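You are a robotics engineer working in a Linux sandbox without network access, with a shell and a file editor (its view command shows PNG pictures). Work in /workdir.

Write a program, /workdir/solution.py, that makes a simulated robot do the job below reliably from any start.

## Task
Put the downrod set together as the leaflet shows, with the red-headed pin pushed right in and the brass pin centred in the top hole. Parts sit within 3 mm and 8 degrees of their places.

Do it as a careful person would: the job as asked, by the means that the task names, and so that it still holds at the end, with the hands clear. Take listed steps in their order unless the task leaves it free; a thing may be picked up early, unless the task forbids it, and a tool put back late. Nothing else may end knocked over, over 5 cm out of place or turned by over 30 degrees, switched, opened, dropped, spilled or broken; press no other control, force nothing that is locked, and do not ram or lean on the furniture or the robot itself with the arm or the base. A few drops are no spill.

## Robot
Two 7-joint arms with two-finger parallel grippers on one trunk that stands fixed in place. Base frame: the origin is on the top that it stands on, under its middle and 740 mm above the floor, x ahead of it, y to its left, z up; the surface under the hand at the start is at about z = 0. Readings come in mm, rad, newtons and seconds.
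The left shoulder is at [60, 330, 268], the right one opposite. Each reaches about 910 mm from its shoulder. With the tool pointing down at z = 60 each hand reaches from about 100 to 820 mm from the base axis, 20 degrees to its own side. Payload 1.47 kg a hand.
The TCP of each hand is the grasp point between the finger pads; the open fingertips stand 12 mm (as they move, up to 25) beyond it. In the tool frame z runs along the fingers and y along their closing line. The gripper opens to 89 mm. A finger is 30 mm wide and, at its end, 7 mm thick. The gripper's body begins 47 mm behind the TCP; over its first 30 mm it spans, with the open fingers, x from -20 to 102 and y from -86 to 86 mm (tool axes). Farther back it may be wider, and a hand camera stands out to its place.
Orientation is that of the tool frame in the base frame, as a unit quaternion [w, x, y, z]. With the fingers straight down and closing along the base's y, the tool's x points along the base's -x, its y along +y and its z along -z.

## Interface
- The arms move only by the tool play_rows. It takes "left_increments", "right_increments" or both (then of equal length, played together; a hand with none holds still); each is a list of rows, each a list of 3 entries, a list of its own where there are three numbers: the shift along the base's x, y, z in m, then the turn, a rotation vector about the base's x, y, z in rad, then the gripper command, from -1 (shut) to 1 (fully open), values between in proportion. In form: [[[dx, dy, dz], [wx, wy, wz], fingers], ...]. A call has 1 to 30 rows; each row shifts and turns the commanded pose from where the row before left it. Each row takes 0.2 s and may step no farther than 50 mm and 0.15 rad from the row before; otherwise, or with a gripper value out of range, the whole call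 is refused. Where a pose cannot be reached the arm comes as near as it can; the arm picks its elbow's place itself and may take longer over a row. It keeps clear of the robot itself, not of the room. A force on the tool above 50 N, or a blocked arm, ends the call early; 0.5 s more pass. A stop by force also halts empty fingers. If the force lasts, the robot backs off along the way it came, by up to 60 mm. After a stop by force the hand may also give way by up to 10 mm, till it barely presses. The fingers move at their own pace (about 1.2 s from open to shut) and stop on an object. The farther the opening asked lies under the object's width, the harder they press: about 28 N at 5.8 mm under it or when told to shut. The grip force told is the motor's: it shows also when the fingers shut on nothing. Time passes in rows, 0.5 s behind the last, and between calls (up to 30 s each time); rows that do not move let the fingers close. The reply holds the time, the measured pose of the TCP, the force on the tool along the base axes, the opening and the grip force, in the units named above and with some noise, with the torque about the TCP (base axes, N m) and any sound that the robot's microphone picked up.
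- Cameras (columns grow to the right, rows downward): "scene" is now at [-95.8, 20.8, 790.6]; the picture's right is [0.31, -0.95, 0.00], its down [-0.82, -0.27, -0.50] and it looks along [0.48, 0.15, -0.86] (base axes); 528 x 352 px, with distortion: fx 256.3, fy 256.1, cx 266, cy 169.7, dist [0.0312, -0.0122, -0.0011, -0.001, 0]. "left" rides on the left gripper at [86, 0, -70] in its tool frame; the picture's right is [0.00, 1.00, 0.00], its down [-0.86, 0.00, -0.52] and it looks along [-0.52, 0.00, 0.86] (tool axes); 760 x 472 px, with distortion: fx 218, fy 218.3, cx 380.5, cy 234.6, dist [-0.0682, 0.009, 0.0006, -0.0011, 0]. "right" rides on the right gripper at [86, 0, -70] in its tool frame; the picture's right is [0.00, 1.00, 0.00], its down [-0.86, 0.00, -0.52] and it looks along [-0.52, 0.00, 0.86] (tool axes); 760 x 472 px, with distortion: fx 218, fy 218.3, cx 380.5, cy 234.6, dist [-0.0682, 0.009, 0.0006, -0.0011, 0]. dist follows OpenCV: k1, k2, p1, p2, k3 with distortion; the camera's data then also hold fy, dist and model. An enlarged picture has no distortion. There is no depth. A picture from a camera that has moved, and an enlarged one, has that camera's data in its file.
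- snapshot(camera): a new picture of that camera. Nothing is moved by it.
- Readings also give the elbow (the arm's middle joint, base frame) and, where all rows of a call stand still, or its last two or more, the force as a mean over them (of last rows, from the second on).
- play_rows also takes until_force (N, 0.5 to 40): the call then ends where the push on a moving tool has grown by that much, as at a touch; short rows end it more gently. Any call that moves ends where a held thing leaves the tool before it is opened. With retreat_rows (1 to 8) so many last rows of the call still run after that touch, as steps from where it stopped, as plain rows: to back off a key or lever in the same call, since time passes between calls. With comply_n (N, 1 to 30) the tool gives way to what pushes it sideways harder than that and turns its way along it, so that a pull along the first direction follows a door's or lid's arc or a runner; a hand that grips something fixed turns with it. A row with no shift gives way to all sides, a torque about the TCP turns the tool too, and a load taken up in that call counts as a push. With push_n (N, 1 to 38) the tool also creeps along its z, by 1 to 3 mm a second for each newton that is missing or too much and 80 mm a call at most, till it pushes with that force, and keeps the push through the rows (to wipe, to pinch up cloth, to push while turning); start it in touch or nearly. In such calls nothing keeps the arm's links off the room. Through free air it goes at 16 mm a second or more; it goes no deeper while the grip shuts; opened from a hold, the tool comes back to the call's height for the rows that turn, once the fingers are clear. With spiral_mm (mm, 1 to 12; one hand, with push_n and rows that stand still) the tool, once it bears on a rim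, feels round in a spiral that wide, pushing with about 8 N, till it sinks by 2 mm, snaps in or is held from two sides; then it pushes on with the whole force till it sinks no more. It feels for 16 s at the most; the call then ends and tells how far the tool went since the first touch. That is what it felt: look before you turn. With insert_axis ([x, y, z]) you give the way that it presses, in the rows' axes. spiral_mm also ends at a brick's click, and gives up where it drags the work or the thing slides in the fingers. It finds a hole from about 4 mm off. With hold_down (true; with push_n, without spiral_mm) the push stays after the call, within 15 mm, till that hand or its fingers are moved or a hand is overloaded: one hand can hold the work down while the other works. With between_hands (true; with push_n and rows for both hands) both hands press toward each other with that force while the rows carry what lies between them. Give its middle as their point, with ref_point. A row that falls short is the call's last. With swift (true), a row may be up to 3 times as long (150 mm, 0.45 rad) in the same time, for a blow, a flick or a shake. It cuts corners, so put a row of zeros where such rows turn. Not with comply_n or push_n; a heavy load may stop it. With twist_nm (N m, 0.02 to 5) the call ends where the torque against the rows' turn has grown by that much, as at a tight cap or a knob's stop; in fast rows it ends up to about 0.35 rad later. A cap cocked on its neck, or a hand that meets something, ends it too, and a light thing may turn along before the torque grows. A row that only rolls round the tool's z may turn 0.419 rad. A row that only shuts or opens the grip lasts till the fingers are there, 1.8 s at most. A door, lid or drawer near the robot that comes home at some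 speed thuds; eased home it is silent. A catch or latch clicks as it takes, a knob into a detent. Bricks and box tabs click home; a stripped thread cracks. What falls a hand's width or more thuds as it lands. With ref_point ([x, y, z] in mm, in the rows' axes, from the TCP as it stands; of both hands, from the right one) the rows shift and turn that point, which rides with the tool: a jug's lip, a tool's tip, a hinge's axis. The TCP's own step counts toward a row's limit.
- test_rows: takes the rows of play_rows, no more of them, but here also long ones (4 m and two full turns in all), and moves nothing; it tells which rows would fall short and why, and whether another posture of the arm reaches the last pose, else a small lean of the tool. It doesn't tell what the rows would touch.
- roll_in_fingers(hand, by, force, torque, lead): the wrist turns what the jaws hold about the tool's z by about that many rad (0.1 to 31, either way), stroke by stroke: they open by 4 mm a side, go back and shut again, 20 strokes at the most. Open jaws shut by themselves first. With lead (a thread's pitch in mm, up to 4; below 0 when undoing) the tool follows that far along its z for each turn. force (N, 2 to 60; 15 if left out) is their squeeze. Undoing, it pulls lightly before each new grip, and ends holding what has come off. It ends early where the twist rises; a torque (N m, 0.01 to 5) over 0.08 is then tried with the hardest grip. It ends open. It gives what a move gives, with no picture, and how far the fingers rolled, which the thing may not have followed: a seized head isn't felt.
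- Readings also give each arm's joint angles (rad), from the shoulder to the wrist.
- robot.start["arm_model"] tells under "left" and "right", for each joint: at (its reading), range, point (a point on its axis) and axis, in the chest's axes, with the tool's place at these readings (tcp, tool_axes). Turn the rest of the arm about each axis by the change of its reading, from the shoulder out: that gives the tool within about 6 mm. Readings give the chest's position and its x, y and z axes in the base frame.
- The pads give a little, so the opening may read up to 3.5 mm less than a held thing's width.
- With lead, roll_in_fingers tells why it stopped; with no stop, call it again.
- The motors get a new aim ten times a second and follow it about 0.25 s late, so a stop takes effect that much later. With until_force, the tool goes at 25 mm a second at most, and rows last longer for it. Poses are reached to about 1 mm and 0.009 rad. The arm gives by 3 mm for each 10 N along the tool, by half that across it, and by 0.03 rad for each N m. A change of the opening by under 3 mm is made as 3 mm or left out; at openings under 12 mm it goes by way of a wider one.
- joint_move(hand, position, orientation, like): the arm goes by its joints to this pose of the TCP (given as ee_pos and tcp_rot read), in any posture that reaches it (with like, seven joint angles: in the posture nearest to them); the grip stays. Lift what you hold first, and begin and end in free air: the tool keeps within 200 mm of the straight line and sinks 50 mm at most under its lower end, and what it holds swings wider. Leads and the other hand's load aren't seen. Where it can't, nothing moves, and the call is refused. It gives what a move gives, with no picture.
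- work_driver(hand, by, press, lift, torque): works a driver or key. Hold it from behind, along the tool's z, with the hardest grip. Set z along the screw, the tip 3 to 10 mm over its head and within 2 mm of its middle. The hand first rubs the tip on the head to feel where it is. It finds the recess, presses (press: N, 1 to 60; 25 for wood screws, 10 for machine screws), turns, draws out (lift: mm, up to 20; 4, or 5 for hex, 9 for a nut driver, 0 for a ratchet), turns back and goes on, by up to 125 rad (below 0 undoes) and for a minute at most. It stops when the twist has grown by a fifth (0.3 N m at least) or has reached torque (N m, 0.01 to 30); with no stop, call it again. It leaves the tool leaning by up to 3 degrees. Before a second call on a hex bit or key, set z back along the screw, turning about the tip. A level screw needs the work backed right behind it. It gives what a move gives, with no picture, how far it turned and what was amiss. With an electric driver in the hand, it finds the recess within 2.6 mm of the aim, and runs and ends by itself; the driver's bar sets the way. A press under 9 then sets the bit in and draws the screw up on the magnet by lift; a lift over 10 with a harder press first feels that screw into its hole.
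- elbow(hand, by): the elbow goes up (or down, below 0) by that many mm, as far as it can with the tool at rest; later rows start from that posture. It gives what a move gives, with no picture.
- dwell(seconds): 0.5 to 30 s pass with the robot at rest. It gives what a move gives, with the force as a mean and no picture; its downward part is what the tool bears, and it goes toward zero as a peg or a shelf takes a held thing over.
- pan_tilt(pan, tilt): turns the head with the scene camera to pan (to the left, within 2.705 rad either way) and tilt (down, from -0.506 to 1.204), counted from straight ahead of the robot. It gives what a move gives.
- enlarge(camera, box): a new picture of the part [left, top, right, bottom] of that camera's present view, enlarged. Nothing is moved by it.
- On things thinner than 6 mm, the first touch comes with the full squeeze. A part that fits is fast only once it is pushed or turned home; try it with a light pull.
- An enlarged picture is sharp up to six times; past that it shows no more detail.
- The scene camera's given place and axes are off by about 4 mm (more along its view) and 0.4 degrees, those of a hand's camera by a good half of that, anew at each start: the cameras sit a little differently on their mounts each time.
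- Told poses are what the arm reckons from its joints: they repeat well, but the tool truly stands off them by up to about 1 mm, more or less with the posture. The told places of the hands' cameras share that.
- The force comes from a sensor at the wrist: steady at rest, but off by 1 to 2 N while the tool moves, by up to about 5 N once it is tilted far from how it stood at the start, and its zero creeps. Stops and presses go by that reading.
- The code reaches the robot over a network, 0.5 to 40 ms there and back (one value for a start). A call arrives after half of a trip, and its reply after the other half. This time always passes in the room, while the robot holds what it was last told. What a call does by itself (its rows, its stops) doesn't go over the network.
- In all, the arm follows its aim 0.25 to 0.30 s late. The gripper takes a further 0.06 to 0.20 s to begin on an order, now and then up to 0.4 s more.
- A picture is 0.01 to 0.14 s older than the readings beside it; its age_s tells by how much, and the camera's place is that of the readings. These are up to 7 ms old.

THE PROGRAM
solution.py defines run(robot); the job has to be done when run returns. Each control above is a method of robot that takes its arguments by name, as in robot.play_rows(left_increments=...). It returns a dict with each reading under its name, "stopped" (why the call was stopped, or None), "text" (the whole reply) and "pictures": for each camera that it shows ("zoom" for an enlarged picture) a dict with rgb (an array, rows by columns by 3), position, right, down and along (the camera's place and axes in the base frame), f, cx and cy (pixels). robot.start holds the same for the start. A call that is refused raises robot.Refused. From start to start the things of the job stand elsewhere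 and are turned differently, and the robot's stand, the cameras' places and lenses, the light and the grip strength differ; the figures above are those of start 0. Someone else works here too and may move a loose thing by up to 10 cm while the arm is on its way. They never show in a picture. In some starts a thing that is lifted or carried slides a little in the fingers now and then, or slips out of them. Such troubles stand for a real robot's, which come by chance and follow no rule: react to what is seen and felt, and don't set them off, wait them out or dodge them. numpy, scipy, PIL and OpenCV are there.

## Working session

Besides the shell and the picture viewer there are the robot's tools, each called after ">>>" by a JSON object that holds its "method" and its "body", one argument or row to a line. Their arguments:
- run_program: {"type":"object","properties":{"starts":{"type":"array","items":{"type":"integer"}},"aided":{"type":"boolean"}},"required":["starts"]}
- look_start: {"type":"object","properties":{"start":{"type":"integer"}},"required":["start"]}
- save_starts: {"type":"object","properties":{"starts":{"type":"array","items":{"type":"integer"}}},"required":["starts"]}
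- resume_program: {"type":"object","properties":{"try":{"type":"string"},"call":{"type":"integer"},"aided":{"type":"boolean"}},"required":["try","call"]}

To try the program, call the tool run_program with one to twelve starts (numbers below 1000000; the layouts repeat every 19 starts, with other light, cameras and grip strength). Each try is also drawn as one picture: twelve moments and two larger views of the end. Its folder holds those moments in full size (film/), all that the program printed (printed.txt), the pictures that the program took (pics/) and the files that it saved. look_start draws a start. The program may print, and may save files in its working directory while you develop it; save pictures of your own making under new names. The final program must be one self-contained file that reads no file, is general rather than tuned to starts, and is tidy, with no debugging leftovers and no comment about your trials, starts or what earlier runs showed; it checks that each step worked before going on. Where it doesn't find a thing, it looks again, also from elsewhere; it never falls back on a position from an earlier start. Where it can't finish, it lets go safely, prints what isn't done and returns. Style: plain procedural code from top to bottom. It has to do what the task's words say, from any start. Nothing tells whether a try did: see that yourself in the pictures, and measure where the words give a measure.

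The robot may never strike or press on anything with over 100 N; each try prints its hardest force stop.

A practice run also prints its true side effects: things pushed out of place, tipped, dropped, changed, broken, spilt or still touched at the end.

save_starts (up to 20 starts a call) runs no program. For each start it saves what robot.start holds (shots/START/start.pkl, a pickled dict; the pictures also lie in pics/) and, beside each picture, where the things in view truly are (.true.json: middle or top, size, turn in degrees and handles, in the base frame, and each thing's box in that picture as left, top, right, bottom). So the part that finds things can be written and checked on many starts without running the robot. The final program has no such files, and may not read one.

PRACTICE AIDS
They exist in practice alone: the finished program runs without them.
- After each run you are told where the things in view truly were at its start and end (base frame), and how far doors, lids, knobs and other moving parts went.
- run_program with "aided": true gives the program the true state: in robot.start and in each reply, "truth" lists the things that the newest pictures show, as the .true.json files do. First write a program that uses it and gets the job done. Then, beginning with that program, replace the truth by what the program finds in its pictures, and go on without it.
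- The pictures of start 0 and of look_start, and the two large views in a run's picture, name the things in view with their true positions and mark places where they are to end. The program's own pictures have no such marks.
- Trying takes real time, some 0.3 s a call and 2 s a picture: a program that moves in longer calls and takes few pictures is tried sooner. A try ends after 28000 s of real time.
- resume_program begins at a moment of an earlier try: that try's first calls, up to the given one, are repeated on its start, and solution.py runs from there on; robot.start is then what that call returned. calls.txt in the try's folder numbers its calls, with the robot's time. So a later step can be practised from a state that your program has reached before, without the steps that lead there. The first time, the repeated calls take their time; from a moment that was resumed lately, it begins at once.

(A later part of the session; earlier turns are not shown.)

```bash
cd /workdir && for s in 1 8 9 11 12 13 14 15 16 17 18; do echo "--- $s"; grep -E "SETBACK" runs/023_start$s/log.txt | head -20; tail -1 runs/023_start$s/log.txt | cut -c1-60; done; cat dev/feeds.py; cat dev/show.py; cat dev/layouts.py; cat dev/t_place.py
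```

```text
--- 1
 212.2 !! SETBACK the right hand cannot bring the red-headed pin to its hole
 282.3 !! SETBACK the red-headed pin would not go through its hole
 433.6 !! SETBACK the cover slipped out of the fingers
 511.4 !! SETBACK the trim ring slipped out of the fingers
 683.2 !! SETBACK the brass pin slipped out of the fingers
 769.2 l park<finish 39 [371.2 547.8 341.8] yaw 150 lean 0 F
--- 8
 158.3 !! SETBACK the rod slipped out of the fingers
 257.1 !! SETBACK the red-headed pin would not go through its hole
 296.1 !! SETBACK the red-headed pin would not go through its hole
 372.1 !! SETBACK the red-headed pin would not go through its hole
 412.8 !! SETBACK the red-headed pin would not go through its hole
 453.4 !! SETBACK the red-headed pin would not go through its hole
 676.2 !! SETBACK the trim ring slipped out of the fingers
 881.1 !! SETBACK the right hand cannot bring the brass pin to its hole
 991.7   elbow [-0.3 -0.4 -0.3  2.1 -0.1  1.4  2.1] [-0.1  -
--- 9
 395.2 !! SETBACK no hand can reach the trim ring
 411.9 !! SETBACK no hand can reach the trim ring
 426.9 !! SETBACK no hand can reach the trim ring
 441.8 !! SETBACK no hand can reach the trim ring
 456.8 !! SETBACK no hand can reach the trim ring
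 472.0 !! SETBACK no hand can reach the trim ring
 486.9 !! SETBACK no hand can reach the trim ring
 737.8 r park<finish 28 [ 371.1 -548.2  339.1] yaw -150 lean
--- 11
 135.0 !! SETBACK cannot find the rod
 423.1 r park<finish 36 [ 370.8 -547.5  339.2] yaw -149 lean
--- 12
 561.7 l park<finish 27 [370.9 547.7 341.4] yaw 150 lean 0 F
--- 13
  56.6 !! SETBACK the coupling slipped out of the fingers
 217.4 !! SETBACK the left hand cannot bring the red-headed pin to its hole
 302.5 !! SETBACK the red-headed pin would not go through its hole
 639.4 r park<finish 24 [ 371.3 -547.6  339.3] yaw -150 lean
--- 14
 541.1 r park<finish 29 [ 371.1 -547.9  341. ] yaw -150 lean
--- 15
 633.9 r park<finish 28 [ 371.6 -547.9  339.4] yaw -149 lean
--- 16
 510.4 l park<finish 27 [371.  548.2 341.7] yaw 150 lean 0 F
--- 17
 512.0 l park<finish 28 [370.9 548.  340.4] yaw 150 lean 0 F
--- 18
 200.6 !! SETBACK the left hand cannot bring the red-headed pin to its hole
 243.3 !! SETBACK the right hand cannot bring the red-headed pin to its hole
 259.5 !! SETBACK no hand can bring the red-headed pin to its hole
 580.9 !! SETBACK there is no room to work with the brass pin
 593.5 !! SETBACK there is no room to work with the brass pin
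 620.3 !! SETBACK there is no room to work with the brass pin
 632.9 !! SETBACK there is no room to work with the brass pin
 648.2 !! SETBACK no hand can reach the brass pin
 658.5 !! SETBACK there is no room to work with the brass pin
 670.1 !! SETBACK there is no room to work with the brass pin
 681.7 !! SETBACK there is no room to work with the brass pin
 693.4 !! SETBACK there is no room to work with the brass pin
 699.0 r park<finish 22 [ 371.  -547.7  339.5] yaw -149 lean
import sys,re,glob,numpy as np
# feeds.py run pin : force along / up per step of each feed
for d in sorted(glob.glob(f'runs/{sys.argv[1]}_start*'),key=lambda d:int(d.split('start')[1])):
    cur=None; feeds=[]
    for l in open(d+'/log.txt'):
        if '== STEP' in l: cur=l.split()[-1]
        m=re.search(r'step \[(.*?)\] at \[(.*?)\] F \[(.*?)\]',l)
        if m and cur==sys.argv[2]:
            s,p,f=[np.array(g.split(),float) for g in m.groups()]
            if not s.any(): feeds.append([])
            if feeds: feeds[-1].append((s,p,f))
        if 'SETBACK' in l and cur==sys.argv[2] and feeds: feeds[-1].append(l.split('SETBACK')[1].strip())
    for F in feeds:
        txt=[x for x in F if isinstance(x,str)]; F=[x for x in F if not isinstance(x,str)]
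        if len(F)<2: continue
        w=F[1][0]*[1,1,0]; w/=max(np.linalg.norm(w),1e-9); side=np.cross([0,0,1],w); f0=F[0][2]
        print(d[-8:],len(F),txt)
        for nm,v in (('  back',-w),('  side',side),('  up  ',np.array([0,0,1]))): print(nm,' '.join(f'{10*(f-f0)@v:3.0f}' for s,p,f in F[1:36]))
import sys,pickle,glob,cv2,numpy as np
sys.path.insert(0,'/workdir/dev')
from rect import tile
# show.py cols scale run:idx,idx ...
cols,sc=int(sys.argv[1]),float(sys.argv[2]); ims=[]
for a in sys.argv[3:]:
    run,idx=a.split(':'); d=sorted(glob.glob(f'/workdir/runs/*{run}'))[-1]; L=pickle.load(open(d+'/log.pkl','rb'))
    for a in idx.split(','):
        for i in ([int(a)] if a.lstrip('-').isdigit() else [i for i,e in enumerate(L) if a in e['tag']]):
            e=L[i]; im=(255*(cv2.imdecode(e['jpg'],1)[...,::-1]/255.)**0.75).astype(np.uint8).copy()
            for uv,s in e['draw'].values():
                for u,v in uv: cv2.circle(im,(int(round(u)),int(round(v))),1 if sc<0.8 else 0,(0,255,0),-1)
            im=cv2.resize(im[::-1,::-1],None,fx=sc,fy=sc,interpolation=cv2.INTER_AREA); cv2.putText(im,f"{run[-7:]} #{i} {e['tag'][:28]} {e['h'][0]}",(3,14),0,0.45,(0,255,255),1); ims.append(im)
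cv2.imwrite('/workdir/pics/m1.png',tile(ims,cols))
import json,glob,numpy as np,cv2,pickle,sys
sys.path.insert(0,'/workdir/dev')
from rect import tile
KEY={'motor coupling':'coupling','short downrod':'rod','red-headed pin':'red','coupling cover':'cover','trim ring':'ring','ceiling cup':'cup','hanger ball':'ball','brass pin':'brass','downrod leaflet':'leaflet'}
def truth(n):
    T={}
    for f in glob.glob(f'/workdir/shots/{n}/pics/*.true.json'):
        for t in json.load(open(f))['things']: T[KEY.get(t['name'],t['name'])]=t
    return T
if __name__=='__main__':
    ims=[]
    for n in range(19):
        T=truth(n); im=np.full((260,380,3),255,np.uint8); s=0.3
        P=lambda p:(int(190-p[1]*s),int(235-p[0]*s))
        for y in(330,-330): cv2.circle(im,P((60,y)),int(60*s),(150,150,150),-1)
        for k,t in T.items():
            if k in('leaflet','red','brass'):
                a=np.radians(t['yaw']); u=np.array([np.cos(a),np.sin(a)]); v=np.array([-u[1],u[0]]); c=np.array(t['centre'][:2])
                pts=[P(c+i*u*t['size'][0]/2+j*v*t['size'][1]/2) for i,j in((1,1),(1,-1),(-1,-1),(-1,1))]
                cv2.polylines(im,[np.array(pts)],True,dict(leaflet=(0,0,0),red=(0,0,255),brass=(0,160,200))[k],1 if k=='leaflet' else 2)
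            else:
                cv2.circle(im,P(t['centre']),int(t['size'][0]/2*s),dict(rod=(255,0,0),coupling=(0,150,0)).get(k,(60,60,60)),2 if k in('rod','coupling') else 1); cv2.putText(im,k[:4],P(t['centre']),0,0.33,(0,0,0),1)
        cv2.putText(im,str(n),(3,14),0,0.5,(255,0,0),1); cv2.rectangle(im,(0,0),(379,259),(0,0,0),1); ims.append(im)
        print(n,{k:[int(x) for x in t['centre'][:2]] for k,t in T.items()})
    cv2.imwrite('/workdir/pics/layouts.png',tile(ims,4))
import sys,time; sys.path[:0]=['/workdir','/workdir/dev']
import numpy as np, solution as S
from layouts import truth
for n in range(19):
    T=truth(n)
    S.parts.clear(); S.world.clear()
    for h in S.SIDE: S.cameras[h]=dict(known=False)
    for k,t in T.items():
        c=np.array(t['centre'],float); a=np.radians(t['yaw'])
        if k=='leaflet':
            a+=np.pi/2; S.world['leaflet']=(S.flat(c)-70*S.heading(a),S.turn(S.UP*a))
        elif k in S.PINS: ax=S.axes_along(S.heading(a)); S.parts[k]=(c-ax[:,2]*S.SHAPES[k]['height']/2,ax)
        elif k in S.SHAPES: S.parts[k]=(S.flat(c),S.LEVEL)
    if 'rod' in S.parts:
        S.world['holder']=S.parts['rod'][0]; ax=S.world['leaflet'][1]
        S.world['rest']=(S.world['holder']+ax@[-80,-380,0],ax)
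    near=S.parts.pop('coupling')[0]; t0=time.time()
    R=sorted((0.6*c+S.awkwardness(s,a),c,S.awkwardness(s,a),tuple(s[:2]),round(np.degrees(a))) for s,c in S.free_spots('coupling',near) for a in np.arange(12)*np.pi/12)
    print(n,f'{(time.time()-t0)/2:.1f}s',[(round(r[1]),round(r[2]),[int(x) for x in r[3]],r[4]) for r in R[:3]])
```

```bash
cd /workdir && python3 dev/feeds.py 023 red | cut -c1-220 | head -150
```

```text
3_start1 13 ['the red-headed pin would not go through its hole']
  back   1   4   8   7   5   4  12   8  15   3   7   7
  side   1  -2  -1   1  -2  -1   0  -2   3  -2 -10  -9
  up     0   0   0 -14   1   2   1   1  -1  -0   0  -2
3_start1 25 []
  back  -0  17   1  10   5  15  12  -1   2   1   1  -1   5  12   9   3   7  -2  13   5  11   3  15  12
  side  -0   1  -4   7  11   5   3   0   1   4   7  -6   1   2  -5  -9   4   7  -7 -10   7   9   4  -6
  up     1  10  14  12  11   9   7   5   3   1  -0   0   0  -1   1   1  -1  -5   4   1  -1  -3   2   4
3_start8 13 ['the red-headed pin would not go through its hole']
  back  -1  -2  -2   9   4  10   8   6   3  11  10   8
  side   2   3   2   7   1   6   6   5   3   7   8   7
  up     1   0  -2  -5  -0  -2  -3  -3  -0   2   1   0
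3_start8 13 ['the red-headed pin would not go through its hole']
  back  -0  -0  -1   9  11   8   7   1  12   2   9   7
  side  -1   0   1   4   5   5   4   1   4   1   8   8
  up     0   0   1   2   4   3   2  -1   2  -0  -2  -3
3_start8 16 ['the red-headed pin would not go through its hole']
  back   1  -1  -0  11   0  11   6  11   1   9   7   6   2  10   7
  side   0   1   1   1   2   3   2   2   1   8   8   7   3   9  10
  up    -1  -1  -2  -2  -1  -1  -1  -2   0  -2  -4  -3   1  -1  -2
3_start8 13 ['the red-headed pin would not go through its hole']
  back   0   1  -0  10   8  13  12  12  14   9   7  14
  side   0  -0  -1   2   1   2   0   3   1   1  -1   1
  up    -1  -2  -1  -3   1  -1   4   3   3   1   0   2
3_start8 13 ['the red-headed pin would not go through its hole']
  back  -1  -0  -0   6  12  10  10   6  10   5  12  10
  side   1   0   0   2   2   1   3   3   3   3   5   6
  up    -0   0  -0   1   3   3   3   1   3   4   2   0
3_start8 32 []
  back   1   2   3   5   2   1   1   3   5   4   3   4   4   6   4   3   4   4   6  15  13  11  10   4  17   4  17  15  12   9  18
  side   1   1   1   0  -2  -1  -1   5   1   1  -1   0   5   2   4   2   3   5   1   2   1   1  10   8  -4  -1  -0   2   2   2   1
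  up    -2  -2  -1  -0  -1  -1   1   1   2   2   2   1   0   4   4   4   2   2   4   5   2   1  -0  -1  20   3   7   3   2   2   2
3_start9 28 []
  back  -2  -2   5  15   2  -2  -1  -2  -2  -0  -1  -1  -2  -1  -1  -1  -3  -2  -2  -2  -3  -2  -2  -3  -4  -2  12
  side   0  -1   1  -1   0   0   2   1   1   1   2   1   0   2   1   2   1   1   1  -1  -0   1   1   1   1   1   0
  up     0  -1   6  17   5   7   6   1   3   3   3   3   3   4   3   2   4   4   3   3   3   2   2   3   4   3   6
_start12 28 []
  back  -2   2   0   1   1   1   2   2  -0   0  -0  -1   1   1   2   1  -1  -0  -0   0   2   1   0   1  14  14  13
  side  -1  -1   0  -2  -1  -0  -0   0   0   0   0   0  -6  -1  -4  -2  -1  -0  -2  -3  -1  -1  -3  -2  -6  -8  -7
  up    -0  -0  -1   5   1   1   1   1   2   1   2   3   1   1   4   1   0   1  -0  -2   2   0   1   4   2   0  -0
_start13 16 ['the red-headed pin would not go through its hole']
  back   0   0   1   2   3  11  10   8   7   1   3  11   3   8   9
  side  -0   0   0  -1  -0  -8  -9  -8  -7  -0  -3 -10  -2  -7 -10
  up     2   2   2   1   1  -2  -3  -2  -1   1   0   3   0  -0  -1
_start13 25 []
  back   0   0  -1   3   1  -0  -1   1  -1   0   2  -1  -0   1   2   3   0   2  -1  -0   2  -0   1   9
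  side  -0  -0   0  -2  -2  -1  -1  -4   0  -1  -5  -1   0  -2  -2  -4  -3  -5   2   0  -3  -0   0  -6
  up     1  -0  -0   7   1   1   0  -0   1   0   0   1   2   4   2   2   3   3   4   4   3   3   3   4
_start14 34 []
  back  -1   6   6  10   8   7  -1   0   2   3  -0   0   1  -0   0   1  -1   0   3   1   1   1   0   1   0   1  10   9   2   2  15  14  12
  side   1  -2   3  -1  -0   0   0   1   0   5   1   1   1  -2   1   3   1  -0   3   1   1   1  -2   1   4   3  -2   1   2   2   6   6  -8
  up    -0  -8  -3 -10 -10 -10  -2   1  -1   1   0   0   3   1   1   1   2   2 -12  -0   1   0   0   1   2   1   1   3   2   2   7   5   2
_start15 28 []
  back  -1  -2  -2  -4  -2  -3  -4  -0  -3  -2  -2  -2  -3  -2  -2   2  -2  -3  -2  -1  -1   0  -1   5  10   7   8
  side   1  -1  -1   0   4   1  -0   4  -1  -1  -1  -2  -1   1  -2   4  -0   1   1  -0   2   6   1  -6   6   8  -9
  up    -1  -1  -0  -2  -0  -1  -2   0   0  -1  -2   0   0  -0   0   4  -1   2   0  -2  -1   1   1  -0   3   2  -4
_start16 31 []
  back  -0  -1  -1  16  15   3   1  -2   0  -2   1   1   2   1   3   0   2   1   1   2   0   2  -0   1   6   2   6   7   1   2
  side  -0  -1  -1  -5  -4   0  -2  -6  -3  -1   0   1  -1  -1  -2   0  -5   3  -3  -6  -1  -5   4  -4  10  -4  -7  -0  -0  -0
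  up     1   3   1  12  12   5   2   5   5   3   2   1   2   4   4   4   5   3   5   5   3   8   4   9   2   9   9   5   5   5
_start17 31 []
  back  -0  -1  -2   7  -3  -2  -1   2   1   1   1   1  -2   2   3   4  -2  -0   5  -1   2   3  10   3  10   8   6   9   2   3
  side  -0   0  -0   1  -6  -4  -1  -4   1   1   2  -2  -4   2   1  -4   1  -1 -13   1   6  -2 -11   2   7   8   8 -13  -7   8
  up    -0  -0  -2   6   9   2   2   5   4   3   3   5   5   1   4   5   5   4   8   1   1   7   7   0  -0   0   0   7   2  -1
_start18 44 []
  back  -1  -1  -1  -1  -1   0  -3   0  -0  -2  -2  -2  -0  -2   9   2  11  10   7   6   9  10  11   3   8   8   1   9  10   3  10  16   3   7  11
  side   0   0  -0   1   2   2   1   3  -2  -0  -0  -0  -4   1   8   3  -5  -5  -3   2   4  -3   2  -3   3  -5  -5   4   6   4  -2   2  -0  -2   4
  up     1   2   1   1   2   1   1 -11  -2  -0   1   1   3   3   0   3   5   6   6   3   2   3   2   4   2   5   6   2   3   4   6  19   9   4   1
```

```bash
cd /workdir && awk '$1>=200 && $1<=300' runs/023_start8/log.txt | cut -c1-230 | grep -v "step \[" | head -90
```

```text
 200.6 l grip<let_go 2 [ 217.8 -148.4  144.3] yaw -45 lean 0 F [-0.3, 0.1, 0.1] w 41.2 q [ 0.7  0.3  0.6  2.  -0.2  0.9  0.6]  
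 202.4 l move<back_off 4 [ 218.7 -148.8  199.9] yaw -45 lean 1 F [-0.4, 0.1, 0.2] w 41.2 q [ 0.7  0.2  0.6  1.9 -0.1  1.1  0.5]  
 205.4 l measure_set<check_rod 9 [ 217.9 -148.1  197.9] yaw -75 lean 0 F [-0.2, 0.1, 0.3] w 50.0 q [ 0.6  0.2  0.7  2.  -0.1  1.   0. ]  
 206.2   fit rod refit_rod<measure_set # [24] 0.80 at [ 218.07 -147.63    4.75] d [ 0.39  0.51 -0.25] rot [ 0.18 -0.07 -1.56] yaw 103.1
 206.2   fit coupling refit_coupling<check_rod # [25] 0.72 at [ 217.98 -148.15   -0.01] d [ 0.08 -0.06 -0.1 ] rot [ 0.  0. -0.] yaw 104.7
 206.2 == STEP red
 210.6 l approach<pick 13 [195.5  48.7 171.6] yaw -141 lean 0 F [-0.3, 0.1, -0.1] w 25.2 q [ 0.7 -0.5  0.4  2.7  0.3  1.  -1.6]  
 211.7   elbow [ 0.9 -0.5  0.2  2.7  0.1  1.  -1.5] [0.09 0.3  0.19]
 211.7   scan # 26 {'ring': [148.0, 223.0], 'brass': [99.0, 148.0], 'red': [207.0, -13.0]} (array([238.72, 123.67]), 0)
 211.7   fit red measure<pick # [27] 0.56 at [187.84 -28.73   1.8 ] d [-0.2   0.57  0.  ] rot [ 0.    0.   -0.64] yaw 39.0
 214.3 l approach<pick 4 [229.8   4.9  72.9] yaw -141 lean 0 F [-0.1, 0.4, 0.1] w 25.2 q [ 0.8 -0.1  0.3  2.6  0.   0.6 -1.4]  
 214.3   fit red measure<pick # [27] 0.56 at [187.54 -28.74   2.68] d [-0.3 -0.   0. ] rot [-0.    0.    0.03] yaw 39.0
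 214.3   fit red measure<pick # [27, 28] 0.58 at [187.52 -28.7    2.8 ] d [-0.12  0.04  0.02] rot [0.11 0.61 0.  ] yaw 39.0
 214.3   take red {'cost': 0.0, 'room': 30.0, 'direct': 1.0}
 215.7 l move<take 1 [230.    5.1  72.9] yaw -141 lean 1 F [-0.3, 0.3, 0.3] w 25.2 q [ 0.8 -0.1  0.3  2.6  0.   0.6 -1.4]  
 218.7 l feel<take 10 [230.    5.1  27.7] yaw -141 lean 1 F [-0.2, 0.1, 0.1] w 25.2 q [ 0.8  0.1  0.3  2.6 -0.   0.4 -1.4]  
 220.7 l grip<take 2 [230.    5.1  27.7] yaw -141 lean 1 F [-0.3, 0.2, 0.5] w 12.8 q [ 0.8  0.1  0.3  2.6 -0.   0.4 -1.4]  
 222.2 l move<back_off 3 [229.5   4.7  72.5] yaw -141 lean 1 F [-0.4, 0.1, 0.1] w 12.8 q [ 0.8 -0.1  0.3  2.6  0.   0.6 -1.4]  
 227.5 l fit_pin<step 21 [205.  -55.5  86.2] yaw -74 lean 35 F [-2.4, 0.0, 0.7] w 12.8 q [ 0.7  0.2  0.2  2.4  0.7  0.9 -0.9]  
 230.4 l feel<fit_pin 10 [205.7 -55.9  37.2] yaw -74 lean 35 F [-2.5, -0.4, 0.7] w 12.8 q [ 0.8  0.3  0.2  2.4  0.8  0.8 -1. ]  
 230.4   fit coupling refit_coupling<refit_hole # [29] 0.72 at [ 217.48 -148.43   -0.08] d [-0.5  -0.28 -0.07] rot [0.   0.   0.06] yaw 104.7
 230.4   fit red measure_load<fit_pin # [29] 0.42 at [ 211.53 -114.47   13.24] d [ 1.24 -6.28  5.69] rot [ 0.   -4.58 -0.34] yaw -173.6
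 230.4   fit red measure_load<fit_pin # [29] 0.42 at [ 213.2  -114.51   15.68] d [ 1.69 -6.23  9.34] rot [-0.   -7.87 -0.21] yaw -167.3
 230.4   fit red measure_load<fit_pin # [29] 0.43 at [ 210.42 -114.4    11.46] d [ 1.78 -6.41  1.29] rot [ 0.   -0.82 -0.57] yaw -178.9
 230.4   fit red measure_load<fit_pin # [29] 0.38 at [ 221.94 -114.25   28.74] d [ 6.31 -5.91  3.76] rot [ 0.   -0.46 -0.01] yaw -137.5
 230.4   fit red measure_load<fit_pin # [29] 0.58 at [ 200.39 -112.84    8.41] d [ 0.02 -0.42 -0.68] rot [ 0.    0.14 -0.4 ] yaw 166.0
 232.4 l move<fit_pin 3 [205.5 -63.1  34.8] yaw -68 lean 41 F [-2.7, -0.2, 1.3] w 12.8 q [ 0.7  0.2  0.3  2.5  1.3  0.6 -1.4]  
 232.4   fit coupling refit_coupling<refit_hole # [30] 0.71 at [ 217.61 -148.77   -0.08] d [ 0.13 -0.34 -0.01] rot [ 0.    0.   -0.16] yaw 104.6
 232.4   fit red measure_load<fit_pin # [30] 0.62 at [ 212.5  -124.56   22.24] d [ 0.21  0.17 -2.01] rot [-0.    3.16  0.13] yaw -159.6
 233.8 l move<fit_pin 1 [207.9 -69.   36.2] yaw -69 lean 40 F [-3.0, -0.2, 1.2] w 12.8 q [ 0.7  0.3  0.3  2.5  1.2  0.6 -1.3]  
 240.0   fit coupling refit_coupling<refit_hole # [31] 0.67 at [ 217.63 -148.74    0.02] d [0.02 0.03 0.11] rot [0.   0.   0.06] yaw 104.6
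 244.9   fit coupling refit_coupling<refit_hole # [32] 0.67 at [ 217.63 -151.38    0.04] d [-0.   -2.63  0.02] rot [ 0.    0.   -0.53] yaw 104.1
 249.8   fit coupling refit_coupling<refit_hole # [33] 0.70 at [ 217.88 -152.99   -0.02] d [ 0.25 -1.61 -0.06] rot [ 0.   0.  -0.8] yaw 103.3
 254.7   fit coupling refit_coupling<refit_hole # [34] 0.69 at [ 218.15 -153.98    0.04] d [ 0.27 -0.99  0.05] rot [ 0.    0.   -0.37] yaw 102.9
 257.1 l move<fit_pin 6 [209.8 -69.9  35.7] yaw -69 lean 40 F [-2.8, -0.4, 1.4] w 12.8 q [ 0.7  0.3  0.3  2.5  1.2  0.6 -1.3]  
 257.1   fit coupling refit_coupling<refit_hole # [35] 0.69 at [ 217.91 -154.22   -0.06] d [-0.24 -0.24 -0.1 ] rot [ 0.    0.   -0.12] yaw 102.8
 257.1 !! SETBACK the red-headed pin would not go through its hole
 258.6 l grip<retreat 2 [209.8 -69.9  35.7] yaw -69 lean 40 F [-2.7, -0.6, 1.5] w 12.8 q [ 0.7  0.3  0.3  2.5  1.2  0.6 -1.3]  
 260.0 l move<back_off 2 [205.4 -56.3  37.2] yaw -74 lean 34 F [-2.4, -0.4, 0.6] w 12.8 q [ 0.7  0.3  0.2  2.4  0.8  0.8 -1. ]  
 263.5 l recover<run 12 [205.3 -55.7 280.6] yaw -73 lean 35 F [-2.3, -0.2, 0.4] w 12.8 q [ 0.7 -0.2  0.2  2.1  0.6  1.4 -0.6]  
 263.5   scan # 36 {} (array([238.72, 123.67]), 0)
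 263.5 == STEP red
 266.9 l fit_pin<step 10 [206.6 -58.1  86.3] yaw -71 lean 39 F [-2.7, -0.6, 1.4] w 12.8 q [ 0.7  0.1  0.2  2.5  1.1  0.8 -1.2]  
 269.8 l feel<fit_pin 10 [206.3 -58.3  36.8] yaw -71 lean 39 F [-2.5, -0.5, 1.6] w 12.8 q [ 0.7  0.2  0.2  2.5  1.2  0.7 -1.3]  
 269.8   fit coupling refit_coupling<refit_hole # [37] 0.71 at [ 218.23 -153.9    -0.18] d [ 0.32  0.32 -0.12] rot [0.   0.   0.03] yaw 102.9
 269.8   fit red measure_load<fit_pin # [37] 0.73 at [ 209.37 -119.46   21.05] d [ 0.28 -0.14  0.06] rot [ 0.   -0.48 -0.15] yaw -168.3
 271.4 l move<fit_pin 2 [209.6 -69.1  35.8] yaw -71 lean 39 F [-2.9, -0.3, 1.5] w 12.8 q [ 0.7  0.3  0.3  2.4  1.2  0.7 -1.3]  
 271.4   fit coupling refit_coupling<refit_hole # [38] 0.71 at [ 218.06 -153.93   -0.1 ] d [-0.17 -0.03  0.08] rot [0. 0. 0.] yaw 102.9
 271.4   fit red measure_load<fit_pin # [38] 0.59 at [ 212.65 -130.68   20.22] d [-0.23  0.29  0.76] rot [-0.   -0.86  0.22] yaw -168.5
 272.8 l move<fit_pin 1 [209.8 -73.4  35.7] yaw -71 lean 40 F [-3.1, -0.4, 1.3] w 12.8 q [ 0.7  0.3  0.3  2.4  1.2  0.6 -1.3]  
 279.1   fit coupling refit_coupling<refit_hole # [39] 0.70 at [ 218.12 -154.      0.04] d [ 0.06 -0.07  0.14] rot [0.   0.   0.03] yaw 102.9
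 284.0   fit coupling refit_coupling<refit_hole # [40] 0.69 at [ 218.39 -156.34    0.14] d [ 0.27 -2.34  0.1 ] rot [ 0.    0.   -0.66] yaw 102.2
 288.9   fit coupling refit_coupling<refit_hole # [41] 0.68 at [ 218.4  -158.99    0.08] d [ 0.01 -2.65 -0.05] rot [ 0.    0.   -1.25] yaw 101.0
 293.8   fit coupling refit_coupling<refit_hole # [42] 0.68 at [ 218.32 -161.5     0.12] d [-0.07 -2.51  0.04] rot [ 0.   0.  -0.8] yaw 100.2
 296.1 l move<fit_pin 6 [211.5 -76.7  35.8] yaw -71 lean 40 F [-2.7, -0.3, 1.0] w 12.8 q [ 0.8  0.3  0.2  2.4  1.2  0.7 -1.3]  
 296.1   fit coupling refit_coupling<refit_hole # [43] 0.71 at [ 218.25 -161.7    -0.2 ] d [-0.08 -0.2  -0.32] rot [ 0.    0.   -0.11] yaw 100.1
 296.1 !! SETBACK the red-headed pin would not go through its hole
 297.7 l grip<retreat 2 [211.6 -76.7  35.7] yaw -71 lean 40 F [-2.8, -0.8, 1.4] w 12.8 q [ 0.8  0.3  0.2  2.4  1.2  0.7 -1.3]  
 299.1 l move<back_off 2 [206.5 -58.8  36.1] yaw -71 lean 39 F [-2.8, -0.6, 1.3] w 12.8 q [ 0.8  0.2  0.2  2.5  1.2  0.7 -1.3]  
```

```bash
cd /workdir && python3 dev/show.py 2 1.0 023_start8:29,30,31,33,38,41
```

```text
(no output)
```

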